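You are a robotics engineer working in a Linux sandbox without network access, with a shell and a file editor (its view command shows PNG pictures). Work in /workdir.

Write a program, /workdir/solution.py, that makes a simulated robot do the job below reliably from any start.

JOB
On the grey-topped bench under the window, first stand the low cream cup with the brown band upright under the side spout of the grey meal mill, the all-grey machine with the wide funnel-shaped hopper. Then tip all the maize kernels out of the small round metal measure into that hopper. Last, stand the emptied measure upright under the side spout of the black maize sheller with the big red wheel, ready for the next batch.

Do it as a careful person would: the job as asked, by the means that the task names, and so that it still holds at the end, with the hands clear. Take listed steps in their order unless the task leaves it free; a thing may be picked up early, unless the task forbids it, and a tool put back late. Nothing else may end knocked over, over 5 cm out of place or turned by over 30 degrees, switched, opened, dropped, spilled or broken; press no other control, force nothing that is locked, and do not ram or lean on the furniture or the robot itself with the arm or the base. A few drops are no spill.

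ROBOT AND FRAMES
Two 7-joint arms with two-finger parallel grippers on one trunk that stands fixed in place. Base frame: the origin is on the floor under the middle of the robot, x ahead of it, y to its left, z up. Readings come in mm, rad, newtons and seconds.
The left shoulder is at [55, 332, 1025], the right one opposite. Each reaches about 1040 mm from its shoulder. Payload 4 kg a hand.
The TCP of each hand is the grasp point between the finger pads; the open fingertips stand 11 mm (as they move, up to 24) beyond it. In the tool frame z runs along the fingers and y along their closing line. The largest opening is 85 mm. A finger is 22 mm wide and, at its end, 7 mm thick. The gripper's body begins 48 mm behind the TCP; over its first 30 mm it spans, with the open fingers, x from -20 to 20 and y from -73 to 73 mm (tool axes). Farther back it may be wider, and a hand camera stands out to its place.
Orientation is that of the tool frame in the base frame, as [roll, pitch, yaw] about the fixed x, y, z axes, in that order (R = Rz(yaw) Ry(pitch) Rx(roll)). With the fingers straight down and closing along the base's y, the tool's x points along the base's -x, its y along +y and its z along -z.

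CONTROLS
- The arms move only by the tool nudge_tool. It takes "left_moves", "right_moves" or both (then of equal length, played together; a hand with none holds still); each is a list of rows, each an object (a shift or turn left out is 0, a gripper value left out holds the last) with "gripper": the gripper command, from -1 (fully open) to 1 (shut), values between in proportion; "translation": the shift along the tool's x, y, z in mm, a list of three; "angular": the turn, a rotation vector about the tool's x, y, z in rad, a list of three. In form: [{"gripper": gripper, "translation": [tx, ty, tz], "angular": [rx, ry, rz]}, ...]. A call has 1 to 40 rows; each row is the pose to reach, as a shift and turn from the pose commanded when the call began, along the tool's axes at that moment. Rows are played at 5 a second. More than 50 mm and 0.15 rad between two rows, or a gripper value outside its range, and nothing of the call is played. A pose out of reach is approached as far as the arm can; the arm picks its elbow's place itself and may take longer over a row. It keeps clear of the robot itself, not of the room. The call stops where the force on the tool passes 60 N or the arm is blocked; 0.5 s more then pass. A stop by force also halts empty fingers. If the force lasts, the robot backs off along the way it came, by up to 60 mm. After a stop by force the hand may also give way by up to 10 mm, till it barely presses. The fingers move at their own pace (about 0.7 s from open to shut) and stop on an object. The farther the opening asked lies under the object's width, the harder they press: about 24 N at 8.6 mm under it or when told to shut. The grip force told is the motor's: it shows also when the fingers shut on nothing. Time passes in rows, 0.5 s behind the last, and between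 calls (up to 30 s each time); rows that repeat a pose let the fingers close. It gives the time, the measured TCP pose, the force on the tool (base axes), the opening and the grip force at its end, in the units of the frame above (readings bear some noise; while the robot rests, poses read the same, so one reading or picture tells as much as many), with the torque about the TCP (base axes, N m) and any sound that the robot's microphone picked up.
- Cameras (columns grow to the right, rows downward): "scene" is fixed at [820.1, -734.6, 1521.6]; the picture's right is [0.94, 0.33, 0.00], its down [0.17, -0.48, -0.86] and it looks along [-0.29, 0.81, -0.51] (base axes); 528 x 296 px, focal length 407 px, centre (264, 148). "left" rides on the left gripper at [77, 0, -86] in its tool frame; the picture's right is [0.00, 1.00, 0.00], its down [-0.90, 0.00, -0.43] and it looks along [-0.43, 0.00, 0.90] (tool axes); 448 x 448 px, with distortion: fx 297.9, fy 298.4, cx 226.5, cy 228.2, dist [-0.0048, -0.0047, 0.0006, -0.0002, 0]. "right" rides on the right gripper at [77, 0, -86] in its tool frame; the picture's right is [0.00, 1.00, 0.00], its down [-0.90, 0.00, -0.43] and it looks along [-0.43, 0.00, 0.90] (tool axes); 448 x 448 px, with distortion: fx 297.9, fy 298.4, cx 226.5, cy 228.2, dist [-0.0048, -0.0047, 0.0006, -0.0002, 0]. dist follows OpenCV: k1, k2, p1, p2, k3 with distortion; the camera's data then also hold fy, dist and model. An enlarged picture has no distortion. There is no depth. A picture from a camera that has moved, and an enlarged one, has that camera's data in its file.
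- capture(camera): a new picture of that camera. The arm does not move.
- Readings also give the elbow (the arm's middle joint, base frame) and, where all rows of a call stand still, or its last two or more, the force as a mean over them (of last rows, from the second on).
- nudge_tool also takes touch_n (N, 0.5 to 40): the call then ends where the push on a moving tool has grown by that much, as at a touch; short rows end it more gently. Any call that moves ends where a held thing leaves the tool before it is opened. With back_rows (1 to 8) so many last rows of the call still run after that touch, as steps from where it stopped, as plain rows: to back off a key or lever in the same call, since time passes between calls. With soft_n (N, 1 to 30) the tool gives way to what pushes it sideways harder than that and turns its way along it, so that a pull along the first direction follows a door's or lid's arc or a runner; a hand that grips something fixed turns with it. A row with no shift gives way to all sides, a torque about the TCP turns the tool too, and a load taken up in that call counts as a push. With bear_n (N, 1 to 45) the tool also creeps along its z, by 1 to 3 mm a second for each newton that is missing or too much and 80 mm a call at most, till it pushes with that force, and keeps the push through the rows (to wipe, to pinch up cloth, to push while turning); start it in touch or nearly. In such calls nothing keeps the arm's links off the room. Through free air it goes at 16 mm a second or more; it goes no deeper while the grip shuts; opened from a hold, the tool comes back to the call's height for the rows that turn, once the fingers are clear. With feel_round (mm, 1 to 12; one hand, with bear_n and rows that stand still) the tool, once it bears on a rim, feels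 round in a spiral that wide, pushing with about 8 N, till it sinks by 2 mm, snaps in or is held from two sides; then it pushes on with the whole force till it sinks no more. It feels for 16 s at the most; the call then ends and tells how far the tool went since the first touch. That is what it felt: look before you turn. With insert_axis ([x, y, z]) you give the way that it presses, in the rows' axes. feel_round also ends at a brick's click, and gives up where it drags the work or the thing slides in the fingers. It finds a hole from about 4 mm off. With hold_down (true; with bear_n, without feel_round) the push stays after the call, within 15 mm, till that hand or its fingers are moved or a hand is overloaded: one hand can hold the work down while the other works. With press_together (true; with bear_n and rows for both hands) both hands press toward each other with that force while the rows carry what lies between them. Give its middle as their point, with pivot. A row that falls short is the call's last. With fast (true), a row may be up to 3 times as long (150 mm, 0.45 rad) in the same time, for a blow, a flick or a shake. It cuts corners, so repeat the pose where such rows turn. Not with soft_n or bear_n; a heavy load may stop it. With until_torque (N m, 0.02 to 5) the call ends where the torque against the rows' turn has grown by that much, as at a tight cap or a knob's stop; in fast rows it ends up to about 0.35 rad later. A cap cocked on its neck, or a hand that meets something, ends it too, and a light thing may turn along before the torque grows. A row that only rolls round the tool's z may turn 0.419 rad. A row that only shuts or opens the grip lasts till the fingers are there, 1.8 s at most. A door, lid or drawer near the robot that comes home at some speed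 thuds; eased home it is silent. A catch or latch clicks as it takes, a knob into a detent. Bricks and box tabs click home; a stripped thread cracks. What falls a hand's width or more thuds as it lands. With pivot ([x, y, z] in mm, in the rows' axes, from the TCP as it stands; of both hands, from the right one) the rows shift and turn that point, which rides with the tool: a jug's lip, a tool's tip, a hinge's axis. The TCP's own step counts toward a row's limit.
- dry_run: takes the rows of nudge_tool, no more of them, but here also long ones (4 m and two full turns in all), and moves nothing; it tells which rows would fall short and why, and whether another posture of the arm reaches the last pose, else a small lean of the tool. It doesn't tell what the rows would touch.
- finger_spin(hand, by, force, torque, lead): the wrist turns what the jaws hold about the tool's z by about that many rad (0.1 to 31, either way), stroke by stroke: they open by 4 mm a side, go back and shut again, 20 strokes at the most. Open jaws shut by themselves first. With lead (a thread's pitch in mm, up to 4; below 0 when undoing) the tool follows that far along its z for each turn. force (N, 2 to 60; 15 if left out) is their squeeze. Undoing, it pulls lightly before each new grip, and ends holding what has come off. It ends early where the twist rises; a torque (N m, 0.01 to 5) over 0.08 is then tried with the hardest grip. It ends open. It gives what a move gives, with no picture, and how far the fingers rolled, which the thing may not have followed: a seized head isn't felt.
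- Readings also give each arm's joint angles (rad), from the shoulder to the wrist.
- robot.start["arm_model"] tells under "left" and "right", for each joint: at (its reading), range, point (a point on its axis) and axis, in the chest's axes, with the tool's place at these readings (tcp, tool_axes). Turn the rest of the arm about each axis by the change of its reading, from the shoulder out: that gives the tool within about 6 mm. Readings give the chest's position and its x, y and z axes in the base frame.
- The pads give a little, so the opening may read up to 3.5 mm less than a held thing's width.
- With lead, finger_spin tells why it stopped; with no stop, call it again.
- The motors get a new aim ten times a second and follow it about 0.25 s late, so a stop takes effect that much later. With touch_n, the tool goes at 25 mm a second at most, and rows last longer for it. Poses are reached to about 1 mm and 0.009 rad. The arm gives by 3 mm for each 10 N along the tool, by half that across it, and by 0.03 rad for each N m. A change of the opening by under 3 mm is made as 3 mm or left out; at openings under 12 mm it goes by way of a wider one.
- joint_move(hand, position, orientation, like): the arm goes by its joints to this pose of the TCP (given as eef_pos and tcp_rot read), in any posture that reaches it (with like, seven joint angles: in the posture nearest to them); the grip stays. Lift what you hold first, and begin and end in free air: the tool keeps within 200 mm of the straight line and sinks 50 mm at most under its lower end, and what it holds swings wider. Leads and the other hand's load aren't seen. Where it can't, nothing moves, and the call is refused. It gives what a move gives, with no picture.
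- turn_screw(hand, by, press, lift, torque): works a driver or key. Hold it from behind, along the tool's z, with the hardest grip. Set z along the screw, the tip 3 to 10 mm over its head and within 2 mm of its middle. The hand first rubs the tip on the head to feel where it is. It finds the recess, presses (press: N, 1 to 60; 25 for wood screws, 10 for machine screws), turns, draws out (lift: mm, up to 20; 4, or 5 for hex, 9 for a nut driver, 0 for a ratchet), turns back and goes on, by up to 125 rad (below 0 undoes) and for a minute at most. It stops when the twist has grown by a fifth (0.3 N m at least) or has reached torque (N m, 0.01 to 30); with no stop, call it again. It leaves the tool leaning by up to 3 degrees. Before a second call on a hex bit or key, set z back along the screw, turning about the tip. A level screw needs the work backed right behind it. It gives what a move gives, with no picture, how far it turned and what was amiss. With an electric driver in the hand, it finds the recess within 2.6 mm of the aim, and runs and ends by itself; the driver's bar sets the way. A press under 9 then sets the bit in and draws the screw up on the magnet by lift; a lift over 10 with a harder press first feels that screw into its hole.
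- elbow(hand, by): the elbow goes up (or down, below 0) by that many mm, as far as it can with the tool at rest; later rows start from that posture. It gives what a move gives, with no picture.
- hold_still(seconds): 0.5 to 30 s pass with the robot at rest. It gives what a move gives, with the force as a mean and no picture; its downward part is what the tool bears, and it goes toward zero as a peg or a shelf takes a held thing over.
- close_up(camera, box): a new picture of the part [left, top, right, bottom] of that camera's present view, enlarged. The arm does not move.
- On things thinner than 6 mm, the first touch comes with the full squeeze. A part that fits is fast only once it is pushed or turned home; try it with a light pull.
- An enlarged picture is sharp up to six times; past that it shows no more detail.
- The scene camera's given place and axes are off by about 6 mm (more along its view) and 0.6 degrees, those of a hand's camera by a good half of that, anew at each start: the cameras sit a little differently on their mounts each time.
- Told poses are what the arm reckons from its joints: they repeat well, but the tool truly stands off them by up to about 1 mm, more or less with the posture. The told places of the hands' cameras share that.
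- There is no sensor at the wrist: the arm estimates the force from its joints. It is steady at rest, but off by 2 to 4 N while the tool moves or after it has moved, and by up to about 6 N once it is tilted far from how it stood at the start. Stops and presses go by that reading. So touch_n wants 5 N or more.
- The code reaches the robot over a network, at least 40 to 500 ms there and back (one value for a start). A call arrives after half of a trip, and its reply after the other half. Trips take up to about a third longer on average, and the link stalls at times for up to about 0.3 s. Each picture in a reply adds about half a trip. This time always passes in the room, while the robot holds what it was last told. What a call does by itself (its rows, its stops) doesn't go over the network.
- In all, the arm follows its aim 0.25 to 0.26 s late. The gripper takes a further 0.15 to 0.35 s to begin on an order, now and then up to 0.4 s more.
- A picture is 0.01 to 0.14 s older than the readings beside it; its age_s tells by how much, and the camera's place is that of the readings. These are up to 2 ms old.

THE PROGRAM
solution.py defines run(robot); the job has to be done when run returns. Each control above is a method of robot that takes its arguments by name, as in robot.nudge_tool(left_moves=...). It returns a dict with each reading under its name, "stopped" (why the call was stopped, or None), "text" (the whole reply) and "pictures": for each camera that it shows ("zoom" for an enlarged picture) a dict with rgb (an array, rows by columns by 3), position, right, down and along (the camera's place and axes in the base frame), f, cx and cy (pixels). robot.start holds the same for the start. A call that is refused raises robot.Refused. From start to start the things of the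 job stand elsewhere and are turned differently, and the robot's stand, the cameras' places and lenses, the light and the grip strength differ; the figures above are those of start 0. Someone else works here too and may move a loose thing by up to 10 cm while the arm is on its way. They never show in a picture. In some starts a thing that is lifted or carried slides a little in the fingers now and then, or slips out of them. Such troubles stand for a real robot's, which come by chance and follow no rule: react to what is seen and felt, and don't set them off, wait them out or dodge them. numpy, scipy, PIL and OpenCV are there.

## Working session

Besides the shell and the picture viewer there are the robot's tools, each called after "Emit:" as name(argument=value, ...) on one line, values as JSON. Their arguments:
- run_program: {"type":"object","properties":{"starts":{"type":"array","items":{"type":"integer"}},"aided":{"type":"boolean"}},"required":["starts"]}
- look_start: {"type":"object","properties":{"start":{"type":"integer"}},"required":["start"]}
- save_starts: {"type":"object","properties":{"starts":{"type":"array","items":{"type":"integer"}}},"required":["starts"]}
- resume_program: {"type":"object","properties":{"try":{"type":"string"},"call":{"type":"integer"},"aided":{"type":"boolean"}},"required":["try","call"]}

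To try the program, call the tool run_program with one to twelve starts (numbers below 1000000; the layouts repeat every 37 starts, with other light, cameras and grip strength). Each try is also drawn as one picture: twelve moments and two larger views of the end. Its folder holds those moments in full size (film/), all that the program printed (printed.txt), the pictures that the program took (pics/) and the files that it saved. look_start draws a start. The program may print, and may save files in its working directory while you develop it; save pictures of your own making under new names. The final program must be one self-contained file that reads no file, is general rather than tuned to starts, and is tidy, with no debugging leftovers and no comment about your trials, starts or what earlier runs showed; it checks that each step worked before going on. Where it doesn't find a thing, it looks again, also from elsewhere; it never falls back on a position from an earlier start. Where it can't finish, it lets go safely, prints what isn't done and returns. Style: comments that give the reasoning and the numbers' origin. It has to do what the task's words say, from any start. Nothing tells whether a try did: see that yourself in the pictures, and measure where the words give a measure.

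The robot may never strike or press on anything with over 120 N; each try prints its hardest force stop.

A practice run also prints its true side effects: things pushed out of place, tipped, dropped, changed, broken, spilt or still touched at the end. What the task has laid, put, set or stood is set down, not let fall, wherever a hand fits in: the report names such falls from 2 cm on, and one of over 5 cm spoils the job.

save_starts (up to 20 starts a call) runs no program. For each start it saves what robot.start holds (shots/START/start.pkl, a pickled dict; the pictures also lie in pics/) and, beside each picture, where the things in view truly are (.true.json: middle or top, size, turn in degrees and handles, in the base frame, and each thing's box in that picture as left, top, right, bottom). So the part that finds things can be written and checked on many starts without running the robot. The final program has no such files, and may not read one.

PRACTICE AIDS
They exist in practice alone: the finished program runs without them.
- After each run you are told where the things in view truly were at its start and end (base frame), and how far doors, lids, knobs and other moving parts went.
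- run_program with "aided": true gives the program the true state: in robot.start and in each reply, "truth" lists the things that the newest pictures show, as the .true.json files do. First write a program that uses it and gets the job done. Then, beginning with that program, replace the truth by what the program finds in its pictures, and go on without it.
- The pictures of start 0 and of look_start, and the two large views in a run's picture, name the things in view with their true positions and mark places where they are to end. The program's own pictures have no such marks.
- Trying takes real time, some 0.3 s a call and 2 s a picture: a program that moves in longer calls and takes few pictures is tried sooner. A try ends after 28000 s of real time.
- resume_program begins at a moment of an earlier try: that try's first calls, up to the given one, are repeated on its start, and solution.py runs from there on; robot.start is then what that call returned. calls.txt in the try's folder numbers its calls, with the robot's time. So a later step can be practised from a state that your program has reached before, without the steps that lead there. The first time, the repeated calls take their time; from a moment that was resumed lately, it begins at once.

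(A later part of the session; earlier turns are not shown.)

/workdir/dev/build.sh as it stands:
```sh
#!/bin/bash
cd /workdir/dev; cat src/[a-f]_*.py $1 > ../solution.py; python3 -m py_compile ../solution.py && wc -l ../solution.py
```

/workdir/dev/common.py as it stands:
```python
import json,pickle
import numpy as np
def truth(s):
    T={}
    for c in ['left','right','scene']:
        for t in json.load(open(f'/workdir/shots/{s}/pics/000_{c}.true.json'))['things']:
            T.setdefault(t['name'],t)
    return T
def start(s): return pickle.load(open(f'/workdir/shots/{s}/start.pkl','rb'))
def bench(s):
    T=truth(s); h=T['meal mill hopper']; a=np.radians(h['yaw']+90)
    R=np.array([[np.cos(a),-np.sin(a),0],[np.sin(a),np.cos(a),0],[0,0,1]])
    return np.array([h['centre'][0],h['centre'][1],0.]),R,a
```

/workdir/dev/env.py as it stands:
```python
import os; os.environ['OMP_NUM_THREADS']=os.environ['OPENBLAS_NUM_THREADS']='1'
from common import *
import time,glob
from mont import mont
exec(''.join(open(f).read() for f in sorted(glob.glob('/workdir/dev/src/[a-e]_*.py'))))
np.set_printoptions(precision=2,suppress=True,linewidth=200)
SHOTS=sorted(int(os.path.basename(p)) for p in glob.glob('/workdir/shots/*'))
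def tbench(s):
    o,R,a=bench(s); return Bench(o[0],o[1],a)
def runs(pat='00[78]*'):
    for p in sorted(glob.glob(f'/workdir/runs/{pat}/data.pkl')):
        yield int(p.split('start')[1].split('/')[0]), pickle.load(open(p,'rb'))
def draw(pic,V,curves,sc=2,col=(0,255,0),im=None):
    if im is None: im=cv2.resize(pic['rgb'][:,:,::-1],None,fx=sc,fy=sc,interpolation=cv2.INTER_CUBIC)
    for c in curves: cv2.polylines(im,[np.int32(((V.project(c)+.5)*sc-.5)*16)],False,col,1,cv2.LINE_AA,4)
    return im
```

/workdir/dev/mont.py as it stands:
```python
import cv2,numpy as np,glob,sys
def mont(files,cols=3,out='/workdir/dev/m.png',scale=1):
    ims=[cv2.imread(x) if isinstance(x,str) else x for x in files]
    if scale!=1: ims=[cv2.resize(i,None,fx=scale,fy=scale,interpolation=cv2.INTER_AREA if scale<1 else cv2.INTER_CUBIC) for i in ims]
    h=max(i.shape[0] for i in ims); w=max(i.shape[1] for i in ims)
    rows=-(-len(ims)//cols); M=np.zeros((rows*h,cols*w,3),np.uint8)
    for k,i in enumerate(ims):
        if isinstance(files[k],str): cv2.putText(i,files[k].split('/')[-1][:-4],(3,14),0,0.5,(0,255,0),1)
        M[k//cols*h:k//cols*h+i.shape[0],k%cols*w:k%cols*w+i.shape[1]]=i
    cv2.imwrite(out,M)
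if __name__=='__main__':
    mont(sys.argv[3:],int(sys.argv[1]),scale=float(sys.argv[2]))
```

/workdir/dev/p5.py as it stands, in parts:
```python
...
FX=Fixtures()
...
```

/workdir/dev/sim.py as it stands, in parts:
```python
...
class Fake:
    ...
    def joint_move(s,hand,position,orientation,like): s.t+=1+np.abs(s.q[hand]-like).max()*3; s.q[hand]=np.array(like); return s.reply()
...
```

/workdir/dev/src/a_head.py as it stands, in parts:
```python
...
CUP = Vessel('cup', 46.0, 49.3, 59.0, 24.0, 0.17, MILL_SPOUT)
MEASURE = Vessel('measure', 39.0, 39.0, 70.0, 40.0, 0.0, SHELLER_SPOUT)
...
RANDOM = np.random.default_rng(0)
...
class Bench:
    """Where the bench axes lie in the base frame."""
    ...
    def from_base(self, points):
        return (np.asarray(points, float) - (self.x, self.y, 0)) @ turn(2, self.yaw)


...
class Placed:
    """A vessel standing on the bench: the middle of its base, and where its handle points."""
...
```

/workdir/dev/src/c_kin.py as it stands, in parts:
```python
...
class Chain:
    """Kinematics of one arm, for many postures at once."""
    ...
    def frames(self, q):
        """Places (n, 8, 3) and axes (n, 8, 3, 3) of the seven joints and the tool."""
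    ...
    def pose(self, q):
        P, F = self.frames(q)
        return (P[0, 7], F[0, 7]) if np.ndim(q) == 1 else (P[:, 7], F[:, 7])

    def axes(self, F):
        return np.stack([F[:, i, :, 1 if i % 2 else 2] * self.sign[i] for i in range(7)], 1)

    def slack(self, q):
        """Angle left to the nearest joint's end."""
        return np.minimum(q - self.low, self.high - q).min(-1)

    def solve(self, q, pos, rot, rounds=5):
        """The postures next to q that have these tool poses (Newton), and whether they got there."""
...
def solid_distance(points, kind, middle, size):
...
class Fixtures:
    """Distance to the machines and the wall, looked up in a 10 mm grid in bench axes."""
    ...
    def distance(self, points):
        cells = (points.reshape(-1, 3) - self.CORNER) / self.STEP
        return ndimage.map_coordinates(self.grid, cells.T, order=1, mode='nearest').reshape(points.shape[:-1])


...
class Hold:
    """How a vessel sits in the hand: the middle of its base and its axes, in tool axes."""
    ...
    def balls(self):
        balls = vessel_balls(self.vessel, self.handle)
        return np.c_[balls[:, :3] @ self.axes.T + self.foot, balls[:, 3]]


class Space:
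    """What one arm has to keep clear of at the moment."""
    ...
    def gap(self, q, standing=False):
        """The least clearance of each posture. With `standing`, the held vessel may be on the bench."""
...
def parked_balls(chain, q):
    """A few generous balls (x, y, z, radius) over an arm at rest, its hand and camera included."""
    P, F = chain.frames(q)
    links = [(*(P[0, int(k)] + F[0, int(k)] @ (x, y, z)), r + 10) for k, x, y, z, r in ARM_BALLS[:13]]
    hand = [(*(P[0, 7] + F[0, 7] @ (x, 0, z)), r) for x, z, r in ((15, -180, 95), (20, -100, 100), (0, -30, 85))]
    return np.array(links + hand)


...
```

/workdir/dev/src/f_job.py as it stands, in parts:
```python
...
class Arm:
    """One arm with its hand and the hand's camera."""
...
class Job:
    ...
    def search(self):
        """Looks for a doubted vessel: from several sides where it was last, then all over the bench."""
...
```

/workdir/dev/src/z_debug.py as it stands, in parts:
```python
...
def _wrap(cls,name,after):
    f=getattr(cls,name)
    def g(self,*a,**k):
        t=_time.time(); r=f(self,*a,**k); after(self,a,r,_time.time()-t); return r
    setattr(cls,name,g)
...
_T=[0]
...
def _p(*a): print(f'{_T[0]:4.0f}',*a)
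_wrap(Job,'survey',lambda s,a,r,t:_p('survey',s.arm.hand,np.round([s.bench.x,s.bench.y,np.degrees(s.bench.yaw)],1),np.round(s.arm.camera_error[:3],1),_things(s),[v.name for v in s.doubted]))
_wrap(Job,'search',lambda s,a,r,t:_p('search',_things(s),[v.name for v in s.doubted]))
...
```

View /workdir/runs/014_start24/film.png

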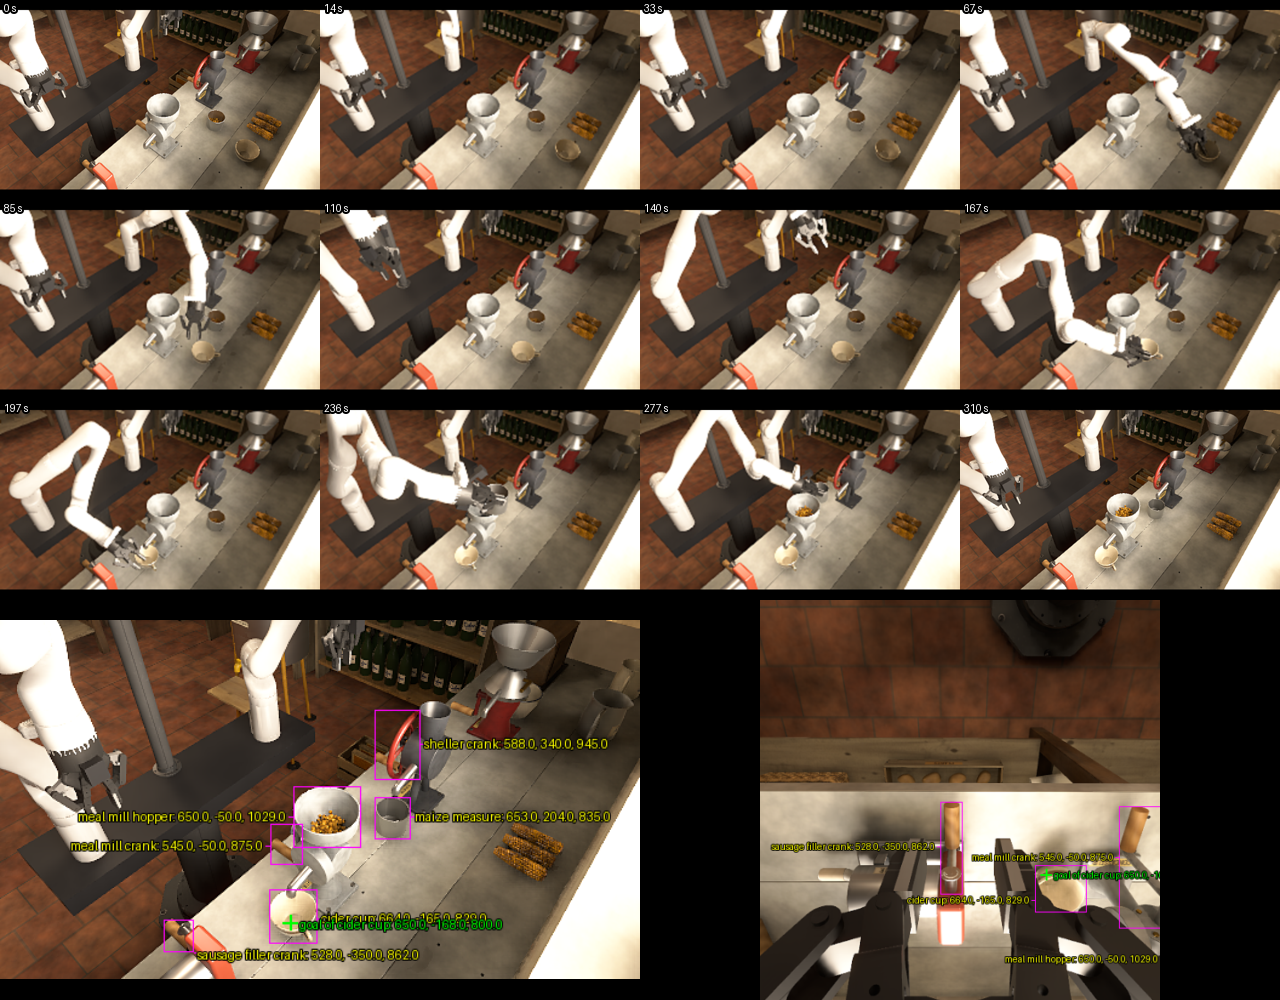

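```bash
cd /workdir/dev; cat >> src/z_debug.py <<'E'
import pickle as _pk
_LOG=[]; _J=[]
_wrap(Job,'__init__',lambda s,a,r,t:_J.append(s))
_go=Arm.go
def _logged(s,q):
    j=_J[0]; e=dict(t=_T[0],hand=s.hand,q0=s.q,q=q,hold=s.hold and (s.hold.vessel.name,s.hold.foot,s.hold.axes,s.hold.handle),bench=(j.bench.x,j.bench.y,j.bench.yaw),things=[(t.vessel.name,t.foot,t.handle) for t in j.things.values()])
    try: _go(s,q)
    except Exception as x: e['err']=str(x); raise
    finally:
        e.update(q1=s.q,t1=_T[0],w=s.opening); _LOG.append(e)
        if 'robot_link' in str(type(s.robot)) or type(s.robot).__name__=='Robot': _pk.dump(_LOG,open('log.pkl','wb'))
Arm.go=_logged
E
sed -i 's/np.round(\[s.bench.x,s.bench.y,np.degrees(s.bench.yaw)\],1),np.round(s.arm.camera_error\[:3\],1),//' src/z_debug.py
./build.sh src/z_debug.py; python3 sim.py 4
```

```text
1412 ../solution.py
4  cpu14 T145 z[19, 367] r 57 42; meas r 70 66
```

Emit:
run_program(starts=[20,24])

```text
start 20: the program ran to its end; ended at 293 s after 130 calls; force stops 0; side effects: none; picture: runs/015_start20/film.png
truly, at the start (base frame, mm): cider cup middle [998.0, -29.0, 829.0], turned 180.0 degrees; meal mill cup spot top [650.0, -268.0, 800.0], turned -90.0 degrees; maize measure middle [724.0, 17.0, 835.0], turned 111.0 degrees; meal mill hopper middle [650.0, -150.0, 1029.0], turned -90.0 degrees; sheller cup spot top [650.0, 100.0, 800.0], turned -90.0 degrees; sheller crank middle [588.0, 240.0, 945.0], turned to -0.0 degrees (shut 0.0, open 360.0); sausage filler crank middle [528.0, -450.0, 862.0], turned to 0.0 degrees (shut 0.0, open 360.0); meal mill crank middle [545.0, -150.0, 875.0], turned to 0.0 degrees (shut 0.0, open 360.0)
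truly, at the end (base frame, mm): cider cup middle [643.0, -263.0, 829.0], turned 155.0 degrees; meal mill cup spot top [650.0, -268.0, 800.0], turned -90.0 degrees; maize measure middle [652.0, 101.0, 835.0], turned 142.0 degrees; meal mill hopper middle [650.0, -150.0, 1029.0], turned -90.0 degrees; sheller cup spot top [650.0, 100.0, 800.0], turned -90.0 degrees; sheller crank middle [588.0, 240.0, 945.0], turned to -0.0 degrees (shut 0.0, open 360.0); sausage filler crank middle [528.0, -450.0, 862.0], turned to 0.0 degrees (shut 0.0, open 360.0); meal mill crank middle [545.0, -150.0, 875.0], turned to 0.0 degrees (shut 0.0, open 360.0)
truly, parts that move: sheller crank turns from 0 (shut) to 360 (open) degrees: -0 at the start, -0 to -0 on the way, -0 at the end; sausage filler crank turns from 0 (shut) to 360 (open) degrees: 0 at the start, 0 to 0 on the way, 0 at the end; meal mill crank turns from 0 (shut) to 360 (open) degrees: 0 at the start, 0 to 0 on the way, 0 at the end
  31 survey left {'measure': ([76, 166], None), 'cup': ([363, 122], -179)} []
  31 choose cup right lean 70 to [0, -118] val 1 2s
  87 survey right {'measure': ([74, 166], None), 'cup': ([360, 119], 179)} []
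Setback: the arm took another posture than the planned one.
  99 search {'measure': ([74, 166], None), 'cup': ([356, 124], 179)} ['measure']
 106 search {'measure': ([73, 170], None), 'cup': ([356, 124], 179)} []
 106 choose cup right lean 70 to [0, -118] val 17 7s
 134     w 9.6 > 8.4 z 17
 134   hold [ 1 -1  5] 
 150     w 8.4 > 3.3 z 73
 153   hold [-1 -1 10] 
 161 placed {'measure': ([73, 170], None), 'cup': ([4, -118], 169)} []
 161 choose measure right lean 70 to [0, 250] val 64 9s
 194     w 9.9 > 6.0 z 19
 194   hold [ 4 -2 12] 
 205     w 6.0 > 4.8 z 423
 210   hold [5 0 7] 
 244     w 4.5 > 3.9 z 313
 253   hold [ 4 -2  9] 
 261 placed {'measure': ([3, 254], None), 'cup': ([4, -118], 169)} []
 273 search {'measure': ([3, 254], None), 'cup': ([4, -118], 152)} ['measure']
 283 search {'measure': ([2, 253], None), 'cup': ([4, -118], 152)} []
The job is done.

start 24: the program ran to its end; ended at 464 s after 201 calls; force stops 0; side effects: none; picture: runs/015_start24/film.png
truly, at the start (base frame, mm): cider cup middle [963.0, 153.0, 829.0], turned 83.0 degrees; meal mill cup spot top [650.0, -168.0, 800.0], turned -90.0 degrees; maize measure middle [769.0, 202.0, 835.0], turned 8.0 degrees; meal mill hopper middle [650.0, -50.0, 1029.0], turned -90.0 degrees; sheller cup spot top [650.0, 200.0, 800.0], turned -90.0 degrees; sheller crank middle [588.0, 340.0, 945.0], turned to -0.0 degrees (shut 0.0, open 360.0); sausage filler crank middle [528.0, -350.0, 862.0], turned to 0.0 degrees (shut 0.0, open 360.0); meal mill crank middle [545.0, -50.0, 875.0], turned to 0.0 degrees (shut 0.0, open 360.0)
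truly, at the end (base frame, mm): cider cup middle [663.0, -166.0, 829.0], turned 0.0 degrees; meal mill cup spot top [650.0, -168.0, 800.0], turned -90.0 degrees; maize measure middle [656.0, 203.0, 835.0], turned -3.0 degrees; meal mill hopper middle [650.0, -50.0, 1029.0], turned -90.0 degrees; sheller crank middle [588.0, 340.0, 945.0], turned to -0.0 degrees (shut 0.0, open 360.0); sausage filler crank middle [528.0, -350.0, 862.0], turned to 0.0 degrees (shut 0.0, open 360.0); meal mill crank middle [545.0, -50.0, 875.0], turned to 0.0 degrees (shut 0.0, open 360.0)
truly, parts that move: sheller crank turns from 0 (shut) to 360 (open) degrees: -0 at the start, -0 to -0 on the way, -0 at the end; sausage filler crank turns from 0 (shut) to 360 (open) degrees: 0 at the start, 0 to 0 on the way, 0 at the end; meal mill crank turns from 0 (shut) to 360 (open) degrees: 0 at the start, 0 to 0 on the way, 0 at the end
  33 survey left {'measure': ([122, 250], None), 'cup': ([317, 188], 87)} []
  33 choose cup left lean 49 to [170, 60] val 45 34s
  83   hold [2 0 3] 
  90   hold [2 2 0] 
  99 placed {'measure': ([122, 250], None), 'cup': ([174, 60], 42)} []
  99 choose cup right lean 49 to [0, -118] val 36 32s
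 165 survey right {'measure': ([120, 250], None), 'cup': ([173, 61], 42)} []
 208 placed {'measure': ([120, 250], None), 'cup': ([-2, -118], 7)} []
 208 choose measure right lean 63 to [0, 250] val 42 6s
 232     w 9.6 > 8.7 z 18
 236     w 8.7 > 0.0 z 59
Setback: the measure has slipped out of the fingers.
 246 search {'measure': ([162, 268], None), 'cup': ([-2, -118], 7)} []
 246 choose measure right lean 56 to [0, 250] val 55 6s
 266     w 9.3 > 8.7 z 19
Setback: it found no way there; nothing moved.
Setback: it found no way there; nothing moved.
 292 placed {'measure': ([41, 190], None), 'cup': ([-2, -118], 7)} []
 292 choose measure right lean 63 to [0, 250] val 62 7s
 312   hold [-12   6   5] 
 314     w 9.3 > 0.0 z 6
Setback: the measure has slipped out of the fingers.
 322 search {'measure': ([43, 185], None), 'cup': ([-2, -118], 7)} []
 322 choose measure right lean 63 to [0, 250] val 62 8s
 350     w 9.3 > 8.1 z 206
 355     w 8.1 > 6.8 z 320
 357   hold [-2  1  4] 
 370     w 6.5 > 3.1 z 346
 387   hold [ 9  0 19] 
 400   hold [ 8 -1 24] 
 408 placed {'measure': ([19, 251], None), 'cup': ([-2, -118], 7)} []
 408 choose measure right lean 70 to [0, 250] val 34 1s
 420     w 9.3 > 5.3 z 17
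 420   hold [0 0 0] unseen
 422   hold [ 1 -1  8] 
 430 placed {'measure': ([5, 251], None), 'cup': ([-2, -118], 7)} []
 442 search {'measure': ([5, 251], None), 'cup': ([1, -119], 0)} ['measure']
 456 search {'measure': ([6, 252], None), 'cup': ([1, -119], 0)} []
The job is done.
```

```bash
cd /workdir/dev; cat > lg.py <<'E'
from env import *
from p5 import FX
import sys,re
def load(run):
    s=int(re.search(r'start(\d+)',run).group(1)); st=start(s%37); ch={h:Chain(st,h) for h in('left','right')}; L=pickle.load(open(run+'/log.pkl','rb'))
    for e in L:
        o='left' if e['hand']=='right' else 'right'; V={'cup':CUP,'measure':MEASURE}; H=e['hold'] and Hold(V[e['hold'][0]],*e['hold'][1:])
        e['sp']=Space(ch[e['hand']],FX,Bench(*e['bench']),[Placed(V[n],f,h) for n,f,h in e['things'] if not H or n!=H.vessel.name],parked_balls(ch[o],np.array(st[o+'_joint angles'])),H); e['ch']=ch[e['hand']]
    return L
if __name__=='__main__':
  for run in sys.argv[1:]:
    print(run)
    for e in load(run):
        dev=np.abs(e['q1']-e['q']).max(); dur=e['t1']-e['t']; exp=1+np.abs(e['q']-e['q0']).max()/.32
        g=e['sp'].gap(np.linspace(e['q0'],e['q1'],12))
        if 'err' in e or dev>.12 or g.min()<4 or dur>exp+1.5 and np.abs(e['q']-e['q0']).max()>.75:
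            print(f"t{e['t']:.0f} {e['hand'][0]} {e['hold'] and e['hold'][0]} dur {dur:.1f}/{exp:.1f} dev {dev:.2f} gap {g[0]:.0f}/{g.min():.0f}/{g[-1]:.0f} slack {e['ch'].slack(e['q']):.2f} {e.get('err','')[:25]}")
            if dev>.12 and 'slipped' not in e.get('err',''): print('     ',e['q0'],'\n     ',e['q'],'\n     ',e['q1'] if 'no way' not in e.get('err','') else '')
E
python3 lg.py ../runs/015_start2{0,4}; python3 -c "
from env import *
c=Chain(start(0),'right');print(c.low,c.high,c.links)"
```

```text
../runs/015_start20
t82 r None dur 2.3/2.4 dev 0.12 gap 71/71/71 slack 0.38 
      [ 1.31  0.44  1.23  0.72 -0.53  1.64  1.19] 
      [ 1.39  0.47  1.3   0.72 -0.56  1.66  1.62] 
      [ 1.36  0.44  1.18  0.71 -0.47  1.65  1.59]
t90 r None dur 4.6/3.2 dev 0.59 gap 71/65/65 slack 0.71 the arm took another post
      [ 1.36  0.44  1.18  0.71 -0.47  1.65  1.59] 
      [1.24 0.73 1.26 0.75 0.22 1.13 1.77] 
      [1.08 0.61 0.68 0.73 0.74 1.23 1.57]
t279 r None dur 2.3/2.4 dev 0.16 gap 81/53/89 slack 0.61 
      [ 0.29  0.15  0.42  1.96 -0.71  0.9   1.99] 
      [ 0.52  0.05  0.    1.92 -0.41  0.44  1.6 ] 
      [ 0.67  0.05  0.16  1.92 -0.42  0.45  1.61]
../runs/015_start24
t20 l None dur 3.3/3.1 dev 0.17 gap 83/83/89 slack 0.30 
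      [ 0.84  0.23  0.78  0.6  -0.18  1.8  -0.11] 
      [ 1.19 -0.01  1.08  0.75 -0.18  1.74  0.58] 
      [ 1.02  0.    0.93  0.74 -0.2   1.75  0.59]
t192 r cup dur 1.6/1.6 dev 0.13 gap 26/23/26 slack 0.43 
      [-0.73  0.54 -0.84  1.91 -0.43  0.11  0.78] 
      [-0.77  0.48 -0.91  2.1  -0.36 -0.08  0.61] 
      [-0.77  0.48 -0.9   2.1  -0.23 -0.07  0.47]
t232 r measure dur 4.6/3.1 dev 0.13 gap 17/17/28 slack 0.82 the measure has slipped o
t273 r measure dur 0.0/3.2 dev 0.70 gap 42/42/42 slack 0.85 it found no way there; no
      [ 0.49  0.4  -0.31  1.77 -1.55 -0.17  1.58] 
      [ 0.81  0.27  0.39  1.69 -1.06  0.46  1.16] 
      
t275 r measure dur 0.0/2.6 dev 0.52 gap 43/43/43 slack 0.63 it found no way there; no
      [ 0.49  0.4  -0.31  1.77 -1.55 -0.17  1.58] 
      [ 0.65  0.14  0.21  1.9  -1.13  0.34  1.28] 
      
t312 r measure dur 2.1/1.1 dev 0.03 gap -22/-22/-20 slack 1.02 the measure has slipped o
t383 r measure dur 4.1/4.2 dev 0.03 gap 39/-2/35 slack 0.93 
[-3.05 -2.2  -3.05  0.03 -3.05 -2.04 -3.05] [3.05 2.2  3.05 2.53 3.05 2.04 3.05] [[  0.02  -5.41 128.4 ]
 [  0.03  -6.35 210.35]
 [  0.04   6.42 210.39]
 [  0.     6.42 208.41]
 [ -0.03   0.13 105.9 ]
 [ -0.02   0.17 167.4 ]
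 [  0.03   0.01 142.1 ]]
```

```bash
cd /workdir/runs/015_start24; awk '($2>264 && $2<315)' calls.txt | tr '\n' ';'; echo; ls pics/*.png | xargs -n1 basename | tr '\n' ' '; cat pics/000_left.json | head -c 600
```

```text
97 264.4 s nudge_tool;98 266.4 s nudge_tool;99 266.8 s capture;100 270.6 s joint_move;101 273.4 s joint_move;102 274.9 s nudge_tool;103 277.0 s nudge_tool;104 279.4 s joint_move;105 281.5 s joint_move;106 283.2 s joint_move;107 283.6 s capture;108 285.7 s nudge_tool;109 288.1 s nudge_tool;110 289.8 s nudge_tool;111 291.7 s nudge_tool;112 292.1 s capture;113 301.8 s joint_move;114 303.6 s joint_move;115 303.9 s capture;116 305.3 s nudge_tool;117 308.8 s nudge_tool;118 310.5 s nudge_tool;119 311.8 s nudge_tool;120 312.1 s capture;121 313.9 s joint_move;
000_left.png 000_right.png 000_scene.png 001_scene.png 010_left.png 020_left.png 027_left.png 034_left.png 039_left.png 045_left.png 058_right.png 065_right.png 072_right.png 078_right.png 087_right.png 093_right.png 099_right.png 105_right.png 113_right.png 117_right.png 122_right.png 133_right.png 139_right.png 143_right.png 148_right.png 155_right.png 158_right.png 164_right.png 171_right.png 189_right.png 190_right.png 197_right.png 202_right.png 204_right.png 210_right.png 212_right.png 217_right.png 224_right.png 231_right.png {"position": [297.3, 335.4, 1214.9], "right": [-0.0031, 1.0, -0.0014], "down": [0.9021, 0.0034, 0.4315], "along": [0.4315, 0.0001, -0.9021], "f": 297.9, "cx": 226.5, "cy": 228.2, "fy": 298.4, "dist": [-0.0048, -0.0047, 0.0006, -0.0002, 0], "model": "radial", "age_s": 0.038}
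```

```bash
cd /workdir/runs; python3 ../dev/mont.py 6 0.65 015_start24/pics/{148,155,189,197,210}_right.png 014_start24/pics/084_right.png; cd ../dev; cat > ../solution.py <<'E'
import numpy as np
from scipy.spatial.transform import Rotation
E
cat src/a_head.py src/c_kin.py >> ../solution.py; cat >> ../solution.py <<'E'
def run(robot):
    np.set_printoptions(precision=2,suppress=True)
    ch=Chain(robot.start,'right'); q0=np.array(robot.start['right_joint angles']); print(q0)
    def jm(q,like=True):
        p,R=ch.pose(q)
        try:
            r=robot.joint_move(hand='right',position=p.tolist(),orientation=Rotation.from_matrix(R).as_euler('xyz').tolist(),**({'like':q.tolist()} if like else {}))
            print('ok',q,np.array(r['right_joint angles'])-q,r['time'],r['stopped']); return True
        except robot.Refused as e: print('refused',q,e); return False
    q1=np.array([0.81,0.27,0.39,1.69,-1.06,0.46,1.16])
    for f in (1,.9,.8,.7,.6,.5,.4,.3,.2):
        if jm(q0+f*(q1-q0)):
            jm(q1); break
E
```

```text
(no output)
```

View /workdir/dev/m.png

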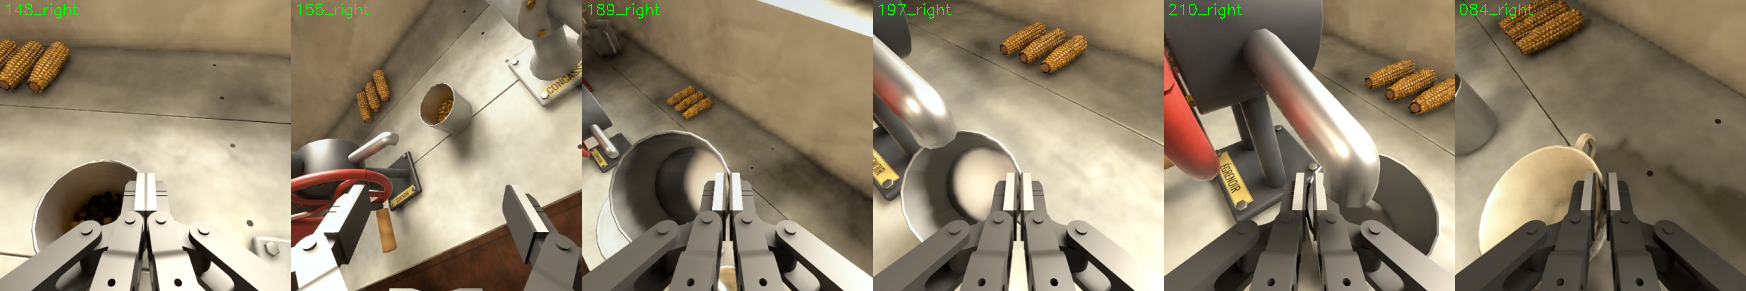

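Emit:
resume_program(try="015_start24", call=101, aided=true)

```text
start 24: the program ran to its end; ended at 280 s after 5 calls; force stops 0; side effects: maize measure is still touched; picture: runs/016_start24/film.png
truly, at the start (base frame, mm): cider cup middle [963.0, 153.0, 829.0], turned 83.0 degrees; meal mill cup spot top [650.0, -168.0, 800.0], turned -90.0 degrees; maize measure middle [769.0, 202.0, 835.0], turned 8.0 degrees; meal mill hopper middle [650.0, -50.0, 1029.0], turned -90.0 degrees; sheller cup spot top [650.0, 200.0, 800.0], turned -90.0 degrees; sheller crank middle [588.0, 340.0, 945.0], turned to -0.0 degrees (shut 0.0, open 360.0); sausage filler crank middle [528.0, -350.0, 862.0], turned to 0.0 degrees (shut 0.0, open 360.0); meal mill crank middle [545.0, -50.0, 875.0], turned to 0.0 degrees (shut 0.0, open 360.0)
truly, at the end (base frame, mm): cider cup middle [663.0, -166.0, 829.0], turned 0.0 degrees; meal mill cup spot top [650.0, -168.0, 800.0], turned -90.0 degrees; maize measure middle [557.0, 90.0, 1104.0], turned 33.0 degrees; meal mill hopper middle [650.0, -50.0, 1029.0], turned -90.0 degrees; sheller cup spot top [650.0, 200.0, 800.0], turned -90.0 degrees; sheller crank middle [588.0, 340.0, 945.0], turned to -0.0 degrees (shut 0.0, open 360.0); meal mill crank middle [545.0, -50.0, 875.0], turned to 0.0 degrees (shut 0.0, open 360.0)
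truly, parts that move: sheller crank turns from 0 (shut) to 360 (open) degrees: -0 at the start, -0 to -0 on the way, -0 at the end; sausage filler crank turns from 0 (shut) to 360 (open) degrees: 0 at the start, 0 to 0 on the way, 0 at the end; meal mill crank turns from 0 (shut) to 360 (open) degrees: 0 at the start, 0 to 0 on the way, 0 at the end
[ 0.49  0.4  -0.31  1.77 -1.55 -0.17  1.58]
refused [ 0.81  0.27  0.39  1.69 -1.06  0.46  1.16] it found no way there; nothing moved
refused [ 0.78  0.28  0.32  1.7  -1.11  0.4   1.2 ] it found no way there; nothing moved
refused [ 0.75  0.3   0.25  1.71 -1.16  0.33  1.24] it found no way there; nothing moved
ok [ 0.72  0.31  0.18  1.71 -1.21  0.27  1.29] [-0.05 -0.   -0.07  0.01  0.01 -0.03 -0.  ] 277.7 None
ok [ 0.81  0.27  0.39  1.69 -1.06  0.46  1.16] [-0.05 -0.   -0.07 -0.    0.04 -0.01 -0.03] 279.3 None
```

```bash
cd /workdir/dev; cat > q7.py <<'E'
from lg import *
rows=[]
for run in ('../runs/015_start24','../runs/015_start20'):
  for e in load(run):
    q=np.linspace(e['q0'],e['q'],21); p,R=e['ch'].pose(q); sink=min(p[0,2],p[-1,2])-p[:,2].min(); d=np.linalg.norm(p-np.linspace(p[0],p[-1],21),axis=1).max()
    rows.append((sink,d,e['t'],e['t1']-e['t']-1-np.abs(e['q']-e['q0']).max()/.32,np.abs(e['q1']-e['q']).max(),e.get('err','')[:20]))
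for r in sorted(rows,reverse=True)[:9]: print(np.array(r[:5]),r[5])
print([ (np.array(r[:5]),r[5]) for r in rows if r[5]])
E
python3 q7.py
```

```text
[ 21.85  39.35 382.6   -0.07   0.03] 
[  9.77  28.1  237.    -0.15   0.06] 
[ 9.6  13.25 85.7   0.    0.02] 
[  5.59  14.44 234.7   -0.16   0.05] 
[  5.56   9.21 360.1    0.11   0.08] 
[  5.22  19.85 204.9    0.4    0.05] 
[ 4.56 33.81 89.6   1.43  0.59] the arm took another
[  4.17  14.12 380.5   -0.23   0.07] 
[  3.55   7.11 214.     0.06   0.08] 
[(array([  0.  ,  10.37, 231.8 ,   1.52,   0.13]), 'the measure has slip'), (array([  0.  ,  23.67, 273.4 ,  -3.19,   0.7 ]), 'it found no way ther'), (array([  0.  ,  17.44, 274.9 ,  -2.61,   0.52]), 'it found no way ther'), (array([  0.  ,   0.01, 311.8 ,   1.  ,   0.03]), 'the measure has slip'), (array([ 4.56, 33.81, 89.6 ,  1.43,  0.59]), 'the arm took another')]
```

```bash
cd /workdir/runs/015_start20; awk '($2>80 && $2<96)' calls.txt | tr '\n' ';'; cd ../../dev; cat src/a_head.py src/c_kin.py > ../solution.py; cat >> ../solution.py <<'E'
def run(robot):
    np.set_printoptions(precision=2,suppress=True)
    ch=Chain(robot.start,'right'); q0=np.array(robot.start['right_joint angles']); print(q0); T=[robot.start['time']]
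    def jm(q,tag=''):
        p,R=ch.pose(q)
        try:
            r=robot.joint_move(hand='right',position=p.tolist(),orientation=Rotation.from_matrix(R).as_euler('xyz').tolist(),like=q.tolist())
            print(tag,'ok',np.array(r['right_joint angles'])-q,round(r['time']-T[0],1),r['stopped']); T[0]=r['time']; return r
        except robot.Refused as e: print(tag,'refused',e); return False
    q1=np.array([1.24,0.73,1.26,0.75,0.22,1.13,1.77])
    r=jm(q1,'full'); print(r['text'][:600]); jm(q1,'again'); jm(q1,'again'); jm(q0,'back')
    for f in (.25,.5,.75,1): jm(q0+f*(q1-q0),f)
    jm(q0,'back'); jm(q1,'full'); jm(q0,'back'); jm((q0+q1)/2,'half'); jm(q1,'rest')
E
```

```text
33 82.5 s joint_move;34 84.8 s joint_move;35 86.7 s nudge_tool;36 87.0 s capture;37 89.6 s nudge_tool;38 94.2 s joint_move;
```

Emit:
resume_program(try="015_start20", call=37, aided=true)

```text
start 20: the program ran to its end; ended at 124 s after 13 calls; force stops 0; side effects: none; picture: runs/017_start20/film.png
truly, at the start (base frame, mm): cider cup middle [998.0, -29.0, 829.0], turned 180.0 degrees; meal mill cup spot top [650.0, -268.0, 800.0], turned -90.0 degrees; maize measure middle [724.0, 17.0, 835.0], turned 111.0 degrees; meal mill hopper middle [650.0, -150.0, 1029.0], turned -90.0 degrees; sheller cup spot top [650.0, 100.0, 800.0], turned -90.0 degrees; sheller crank middle [588.0, 240.0, 945.0], turned to -0.0 degrees (shut 0.0, open 360.0); sausage filler crank middle [528.0, -450.0, 862.0], turned to 0.0 degrees (shut 0.0, open 360.0); meal mill crank middle [545.0, -150.0, 875.0], turned to 0.0 degrees (shut 0.0, open 360.0)
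truly, at the end (base frame, mm): cider cup middle [998.0, -29.0, 829.0], turned 180.0 degrees; meal mill cup spot top [650.0, -268.0, 800.0], turned -90.0 degrees; maize measure middle [724.0, 17.0, 835.0], turned 111.0 degrees; meal mill hopper middle [650.0, -150.0, 1029.0], turned -90.0 degrees; sheller cup spot top [650.0, 100.0, 800.0], turned -90.0 degrees; sheller crank middle [588.0, 240.0, 945.0], turned to -0.0 degrees (shut 0.0, open 360.0)
truly, parts that move: sheller crank turns from 0 (shut) to 360 (open) degrees: -0 at the start, -0 to -0 on the way, -0 at the end; sausage filler crank turns from 0 (shut) to 360 (open) degrees: 0 at the start, 0 to 0 on the way, 0 at the end; meal mill crank turns from 0 (shut) to 360 (open) degrees: 0 at the start, 0 to 0 on the way, 0 at the end
[ 1.36  0.44  1.18  0.71 -0.47  1.65  1.59]
full ok [-0.16 -0.11 -0.59 -0.02  0.52  0.1  -0.19] 4.6 None
time: 94.2
left_eef_pos: [373.3, 334.4, 1129.8]
left_tcp_rot: [3.138, 0.002, 3.136]
left_contact_force: [-1.6, 0.0, -0.2]
left_torque: [0.05, -0.33, -0.02]
left_grip_width: 34.5
left_finger_force: 0.0
left_joint angles: [-1.895, -0.367, -1.342, 1.569, -0.356, 1.651, -2.599]
left_elbow: [100.0, 177.8, 1414.9]
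right_eef_pos: [687.0, -64.0, 1370.8]
right_tcp_rot: [2.168, 1.046, 1.642]
right_contact_force: [-6.4, 1.4, 5.4]
right_torque: [-0.08, 0.42, 0.26]
right_grip_width: 34.5
right_finger_force: 0.1
right_joint angles: [1.082, 0.621, 0.674, 0.726, 0.737, 1.23, 1.581]
right_elbow: [182.0, -114.2
again ok [-0.01 -0.01 -0.06 -0.01  0.06  0.02 -0.02] 2.4 None
again ok [-0.01 -0.01 -0.06 -0.01  0.06  0.02 -0.02] 1.1 None
back ok [-0.02 -0.02 -0.09  0.    0.06 -0.01 -0.02] 3.0 None
0.25 ok [-0.02 -0.01 -0.06 -0.01  0.04  0.01 -0.02] 1.5 None
0.5 ok [-0.02 -0.01 -0.07 -0.01  0.05 -0.   -0.02] 1.6 None
0.75 ok [-0.01 -0.01 -0.03 -0.01  0.02  0.01 -0.01] 1.5 None
1 ok [-0.   -0.01 -0.02  0.    0.02  0.   -0.01] 1.6 None
back ok [-0.02 -0.02 -0.08  0.    0.07 -0.02 -0.03] 3.0 None
full ok [-0.15 -0.11 -0.57 -0.01  0.51  0.09 -0.19] 4.4 None
back ok [-0.04 -0.02 -0.11 -0.01  0.07 -0.01 -0.03] 4.4 None
half ok [-0.01 -0.01 -0.04  0.    0.04 -0.01 -0.01] 2.0 None
rest ok [-0.15 -0.11 -0.58 -0.02  0.52  0.1  -0.19] 3.5 None
```

```bash
cd /workdir/dev; cat > q8.py <<'E'
from lg import *
def comps(sp,q):
    P,F=sp.chain.frames(q); frame,radius=sp.balls[:,0].astype(int),sp.balls[:,4]
    pts=np.stack([P[:,k]+F[:,k]@sp.balls[i,1:4] for i,k in enumerate(frame)],1); m=pts[:,3:]; r=radius[3:]
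    fx=(sp.fixtures.distance(sp.bench.from_base(pts))-radius).min()
    post=(solid_distance(m,'z',(-45,0,1400),(35,700))-r).min()
    oth=(np.linalg.norm(m[:,:,None]-sp.other_arm[:,:3],axis=-1)-sp.other_arm[:,3]-r[:,None]).min()
    J=[]
    ax=sp.chain.axes(F); J=np.concatenate([np.cross(ax,P[:,7:]-P[:,:7])/300,ax],2); U,S,Vt=np.linalg.svd(J)
    null=U[:,:,6]; dq=q[-1]-q[0]; sw=np.abs(null@dq).mean()
    p,R=P[:,7],F[:,7]; ang=Rotation.from_matrix(R[0].T@R).magnitude()
    return [fx,post,oth,S[:,5].min()*100,sw*100,np.linalg.norm(p[-1]-p[0]),ang[-1]*100,(ang.max()-ang[-1])*100,np.abs(dq).max()*100]
rows=[]
for run in sys.argv[1:]:
  for e in load(run):
    bad='no way' in e.get('err','') or 'another' in e.get('err','')
    rows.append(comps(e['sp'],np.linspace(e['q0'],e['q'],21))+[np.abs(e['q1']-e['q']).max()*100,bad])
A=np.array(rows); print('fx post oth sv swivel dist ang over dq dev'); print(A[A[:,-1]>0].round()); G=A[A[:,-1]==0]
print(np.percentile(G,[0,2,10,50,90,98,100],axis=0).round(),len(G))
E
python3 q8.py ../runs/015_start2{0,4}
```

```text
fx post oth sv swivel dist ang over dq dev
[[175.  99. 117.  18.  31. 253. 108.   0.  69.  59.   1.]
 [ 42. 209. 160.   2.  54.  89.  19.   0.  70.  70.   1.]
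 [ 43. 231. 160.   2.  42. 116.  14.   0.  52.  52.   1.]]
[[ -3.  41.  39.   1.   0.   4.   0.   0.   2.   0.   0.]
 [  9.  44.  58.   4.   1.   8.   0.   0.  11.   0.   0.]
 [ 19.  75. 103.  12.   2.  15.   1.   0.  14.   1.   0.]
 [ 34. 196. 222.  24.  11.  81.  27.   0.  45.   4.   0.]
 [161. 325. 452.  31.  44. 211.  84.   0.  70.   8.   0.]
 [172. 347. 506.  37.  65. 305. 102.   1.  72.  12.   0.]
 [175. 375. 544.  39.  95. 475. 121.   3. 101.  17.   0.]] 164
```

```bash
cd /workdir/dev; cat src/a_head.py src/c_kin.py > ../solution.py; cat >> ../solution.py <<'E'
import pickle
def run(robot):
    st=robot.start; T={t['name']:t for t in st['truth']}; h=T['meal mill hopper']; B=Bench(*h['centre'][:2],np.radians(h['yaw']+90)); fx=Fixtures()
    ch=Chain(st,'right'); sp=Space(ch,fx,B,[],parked_balls(Chain(st,'left'),np.array(st['left_joint angles']))); q0=np.array(st['right_joint angles']); L=[]
    while len(L)<500:
        q=q0+RANDOM.uniform(-1,1,7)*RANDOM.uniform(.2,.7)
        line=np.linspace(q0,q,10); p,R=ch.pose(q)
        if ch.slack(q)<.2 or q[3]<.4 or sp.gap(line).min()<min(50,sp.gap(q0)[0]-1) or p[2]<1000 or p[2]>1500 or p[0]<100 or R[2,2]>.3: continue
        try:
            r=robot.joint_move(hand='right',position=p.tolist(),orientation=Rotation.from_matrix(R).as_euler('xyz').tolist(),like=q.tolist())
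            q1=np.array(r['right_joint angles']); L.append((q0,q,q1,r['stopped'])); q0=q1
        except robot.Refused as e: L.append((q0,q,None,str(e)))
        pickle.dump(L,open('log.pkl','wb'))
    print(sum(l[2] is None for l in L),sum(l[2] is not None and np.abs(l[2]-l[1]).max()>.25 for l in L),set(l[3] for l in L))
E
```

```text
(no output)
```

Emit:
run_program(starts=[20], aided=true)

```text
start 20: the program ran to its end; ended at 1112 s after 500 calls; force stops 0; side effects: none; picture: runs/018_start20/film.png
truly, at the start (base frame, mm): cider cup middle [998.0, -29.0, 829.0], turned 180.0 degrees; meal mill cup spot top [650.0, -268.0, 800.0], turned -90.0 degrees; maize measure middle [724.0, 17.0, 835.0], turned 111.0 degrees; meal mill hopper middle [650.0, -150.0, 1029.0], turned -90.0 degrees; sheller cup spot top [650.0, 100.0, 800.0], turned -90.0 degrees; sheller crank middle [588.0, 240.0, 945.0], turned to -0.0 degrees (shut 0.0, open 360.0); sausage filler crank middle [528.0, -450.0, 862.0], turned to 0.0 degrees (shut 0.0, open 360.0); meal mill crank middle [545.0, -150.0, 875.0], turned to 0.0 degrees (shut 0.0, open 360.0)
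truly, at the end (base frame, mm): cider cup middle [998.0, -29.0, 829.0], turned 180.0 degrees; meal mill cup spot top [650.0, -268.0, 800.0], turned -90.0 degrees; maize measure middle [724.0, 17.0, 835.0], turned 111.0 degrees; meal mill hopper middle [650.0, -150.0, 1029.0], turned -90.0 degrees; sheller cup spot top [650.0, 100.0, 800.0], turned -90.0 degrees; sheller crank middle [588.0, 240.0, 945.0], turned to -0.0 degrees (shut 0.0, open 360.0); sausage filler crank middle [528.0, -450.0, 862.0], turned to 0.0 degrees (shut 0.0, open 360.0)
truly, parts that move: sheller crank turns from 0 (shut) to 360 (open) degrees: -0 at the start, -0 to -0 on the way, -0 at the end; sausage filler crank turns from 0 (shut) to 360 (open) degrees: 0 at the start, 0 to 0 on the way, 0 at the end; meal mill crank turns from 0 (shut) to 360 (open) degrees: 0 at the start, 0 to 0 on the way, 0 at the end
8 5 {None, 'it found no way there; nothing moved'}
```

```bash
cd /workdir/dev; cat > q9.py <<'E'
from env import *
L=pickle.load(open('../runs/018_start20/log.pkl','rb')); ch=Chain(start(20),'right'); rows=[]
L+=[(np.array([1.36,.44,1.18,.71,-.47,1.65,1.59]),np.array([1.24,0.73,1.26,0.75,0.22,1.13,1.77]),None,0),(np.array([.49,.4,-.31,1.77,-1.55,-.17,1.58]),np.array([0.81,0.27,0.39,1.69,-1.06,0.46,1.16]),None,0),(np.array([.49,.4,-.31,1.77,-1.55,-.17,1.58]),np.array([.65,.14,.21,1.9,-1.13,.34,1.28]),None,0)]
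for k,(q0,q,q1,_) in enumerate(L):
    bad=q1 is None or np.abs(q1-q).max()>.25; line=np.linspace(q0,q,21); P,F=ch.frames(line); p=P[:,7]
    ax=ch.axes(F); J=np.concatenate([np.cross(ax,P[:,7:]-P[:,:7])/300,ax],2); U,S,Vt=np.linalg.svd(J)
    r=[min(p[0,2],p[-1,2])-p[:,2].min(),np.linalg.norm(p-np.linspace(p[0],p[-1],21),axis=1).max(),S[:,5].min()*100,S[-1,5]*100,np.abs(U[:,:,6]@(q-q0)).mean()*100,np.linalg.norm(p[-1]-p[0]),*p[-1],np.abs(q-q0).max()*100]
    rows.append(r+[bad])
    if bad: print(k,q0,q,'-' if q1 is None else np.abs(q1-q).max().round(2),np.round(r).astype(int))
A=np.array(rows); print(np.percentile(A[A[:,-1]==0],[0,2,10,50,90,98,100],axis=0).round())
E
python3 q9.py
```

```text
12 [0.92 0.31 1.11 1.66 0.43 1.27 2.28] [0.5  0.92 1.51 1.63 0.84 1.41 2.48] - [   0   56   31   42   24  287  274 -641 1298   61]
16 [0.52 0.18 1.03 1.19 0.97 0.83 2.72] [0.1  0.66 1.23 1.55 1.41 0.93 2.21] - [   0   31   19   29   18  288  311 -869 1365   51]
59 [ 1.05 -0.6   0.91  1.89  1.93 -0.07  1.88] [ 1.58 -0.93  1.56  1.27  1.42 -0.1   2.17] 1.95 [   0   65    3    4   36  414  668 -785 1427   65]
66 [ 0.26  0.97  1.72  2.04  0.06 -0.42  2.52] [ 0.34  1.16  1.84  1.99 -0.14 -0.35  2.3 ] 0.69 [   0    4   37   37   11   80  433 -818 1282   22]
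223 [-0.46  0.41  0.41  1.   -0.13  0.59  0.98] [-0.37  0.71  0.47  0.58 -0.26  0.52  0.79] - [   0   13   20   20    8  191  799 -794 1376   42]
235 [-0.67  0.6   1.23  0.72  0.12  0.77 -0.19] [-0.69  0.99  1.55  0.41  0.17  0.83 -0.31] - [    0    21    13    13    18   158   307 -1084  1487    39]
254 [ 0.62  0.2  -0.15  1.2  -0.17  1.41 -0.19] [ 0.77 -0.14 -0.55  1.27  0.35  1.83 -0.18] - [   0   19   33   33   19  230  208  -86 1286   52]
352 [-0.04  0.33 -0.27  2.17  0.68 -1.18 -0.04] [-0.26  0.67 -0.76  1.81  0.68 -0.88  0.02] 0.44 [  10   17   30   30   62  113  683    1 1226   49]
379 [-1.85 -0.47 -1.39  1.17  2.71 -0.54 -1.  ] [-2.27 -0.91 -1.02  1.12  2.41 -0.73 -1.24] 2.3 [   0   10   28   29   43  159  673 -444 1470   43]
389 [-0.83  1.11  0.35  1.07  1.23  1.35  0.94] [-0.65  1.44  0.43  0.41  1.46  1.38  1.2 ] - [    0    29    13    13     4   296   441 -1062  1084    67]
408 [-0.74  0.66  0.2   0.72  0.21  0.51  0.49] [-0.68  0.95 -0.16  0.45  0.01  0.19  0.89] - [   3   26   18   18   14  262  835 -894 1329   40]
455 [-2.2   0.34 -1.04  1.33  2.37 -0.59  0.9 ] [-1.89  0.85 -1.35  1.68  1.85 -0.65  1.05] - [   0   45   21   23   10  332  542 -687 1279   52]
482 [-1.86  0.79 -1.43  1.63  1.75  0.13 -0.52] [-1.97  1.04 -1.73  1.61  1.49 -0.02 -0.63] 0.39 [   0   18    1    3   11  113  506 -821 1325   30]
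500 [ 1.36  0.44  1.18  0.71 -0.47  1.65  1.59] [1.24 0.73 1.26 0.75 0.22 1.13 1.77] - [   5   33   18   20   31  252  687  -64 1371   69]
501 [ 0.49  0.4  -0.31  1.77 -1.55 -0.17  1.58] [ 0.81  0.27  0.39  1.69 -1.06  0.46  1.16] - [   0   23    2   16   55   83  581   59 1142   70]
502 [ 0.49  0.4  -0.31  1.77 -1.55 -0.17  1.58] [ 0.65  0.14  0.21  1.9  -1.13  0.34  1.28] - [   0   17    2   11   42  115  544    7 1127   52]
[[    0.     0.     0.     0.     0.    16.   104. -1237.  1003.    13.     0.]
 [    0.     2.     1.     4.     1.    38.   135. -1052.  1023.    16.     0.]
 [    0.     3.     5.     8.     4.    72.   211.  -950.  1066.    20.     0.]
 [    0.    11.    21.    24.    17.   180.   453.  -454.  1230.    32.     0.]
 [    0.    36.    34.    36.    38.   366.   739.    36.  1425.    54.     0.]
 [    6.    71.    41.    43.    60.   539.   860.   131.  1484.    63.     0.]
 [   36.   101.    49.    55.    82.   657.   985.   219.  1499.    68.     0.]]
```

```bash
cd /workdir/dev; cat > q10.py <<'E'
from env import *
L=pickle.load(open('../runs/018_start20/log.pkl','rb')); ch=Chain(start(20),'right'); rows=[]
L+=[(np.array([1.36,.44,1.18,.71,-.47,1.65,1.59]),np.array([1.24,0.73,1.26,0.75,0.22,1.13,1.77]),None,0),(np.array([.49,.4,-.31,1.77,-1.55,-.17,1.58]),np.array([0.81,0.27,0.39,1.69,-1.06,0.46,1.16]),None,0),(np.array([.49,.4,-.31,1.77,-1.55,-.17,1.58]),np.array([.65,.14,.21,1.9,-1.13,.34,1.28]),None,0)]
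for k,(q0,q,q1,_) in enumerate(L):
    bad=q1 is None or np.abs(q1-q).max()>.25; line=np.linspace(q0,q,21); P,F=ch.frames(line); p=P[:,7]; d=p[-1]-p[0]
    t=(p-p[0])@d/(d@d); perp=np.linalg.norm(p-p[0]-t[:,None]*d,axis=1).max()
    qc=q0[None]
    for i in range(1,21): qc,ok=ch.solve(qc,p[i],F[i,7],3)
    r=[*(P[-1,[3,5,7],2]-P[0,[3,5,7],2]),perp,t.min()*100,t.max()*100,np.abs(qc[0]-q).max()*100,np.linalg.norm(q-q0)*100,np.abs(q-q0).argmax(),np.abs(q-q0).max()*100,0 if q1 is None else np.abs(q1-q).max()*100]
    rows.append(r+[bad])
    if bad: print(k,np.round(r).astype(int))
A=np.array(rows); G=A[A[:,-1]==0]; print(np.percentile(G,[0,2,10,50,90,98,100],axis=0).round())
print(np.histogram(G[:,-2],[0,2,4,6,8,10,13,16,20,25])[0])
E
python3 q10.py
```

```text
12 [-148 -111  181   53    0  100   14   96    1   61    0]
16 [ -85 -234 -123   29    0  100   13  102    6   51    0]
59 [-93 -58  -1  65   0 100  46 124   2  65 195]
66 [-71  -6  51   3   0 100   8  40   6  22  69]
223 [-67 -26  33  12   0 100   6  58   3  42   0]
235 [-118 -119  -13   13    0  100   13   61    1   39    0]
254 [  4  74  78  19   0 100  15  86   4  52   0]
352 [-66 -10  -5  16   0 100  45  79   2  49  44]
379 [-117  -50  -24    4    0  100   30   83    1   43  230]
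389 [-132  -40   69   29    0  100    2   84    3   67    0]
408 [-85 -90  -5  10   0 100  11  77   6  40   0]
455 [-116 -207 -100   43    0  100    7   93    4   52    0]
482 [-83  -2 107  15   0 100  12  52   2  30  39]
500 [ -69 -125   53   27    0  100   22   94    4   69    0]
501 [ 17  74  71  23   0 100 164 120   2  70   0]
502 [ 28  58  56  16   0 100 153  95   2  52   0]
[[-149. -272. -458.    0.   -7.  100.    0.   20.    0.   13.    0.    0.]
 [ -92. -227. -270.    1.    0.  100.    0.   24.    0.   16.    0.    0.]
 [ -57. -113. -163.    2.    0.  100.    2.   33.    0.   20.    1.    0.]
 [  -0.    0.    3.   10.    0.  100.   12.   53.    3.   32.    3.    0.]
 [  54.  119.  165.   34.    0.  100.   28.   93.    6.   54.    9.    0.]
 [ 103.  189.  245.   71.    0.  100.   48.  110.    6.   63.   16.    0.]
 [ 171.  298.  407.   97.    0.  100.  128.  137.    6.   68.   23.    0.]]
[140 150  69  65  28  16   8   6   5]
```

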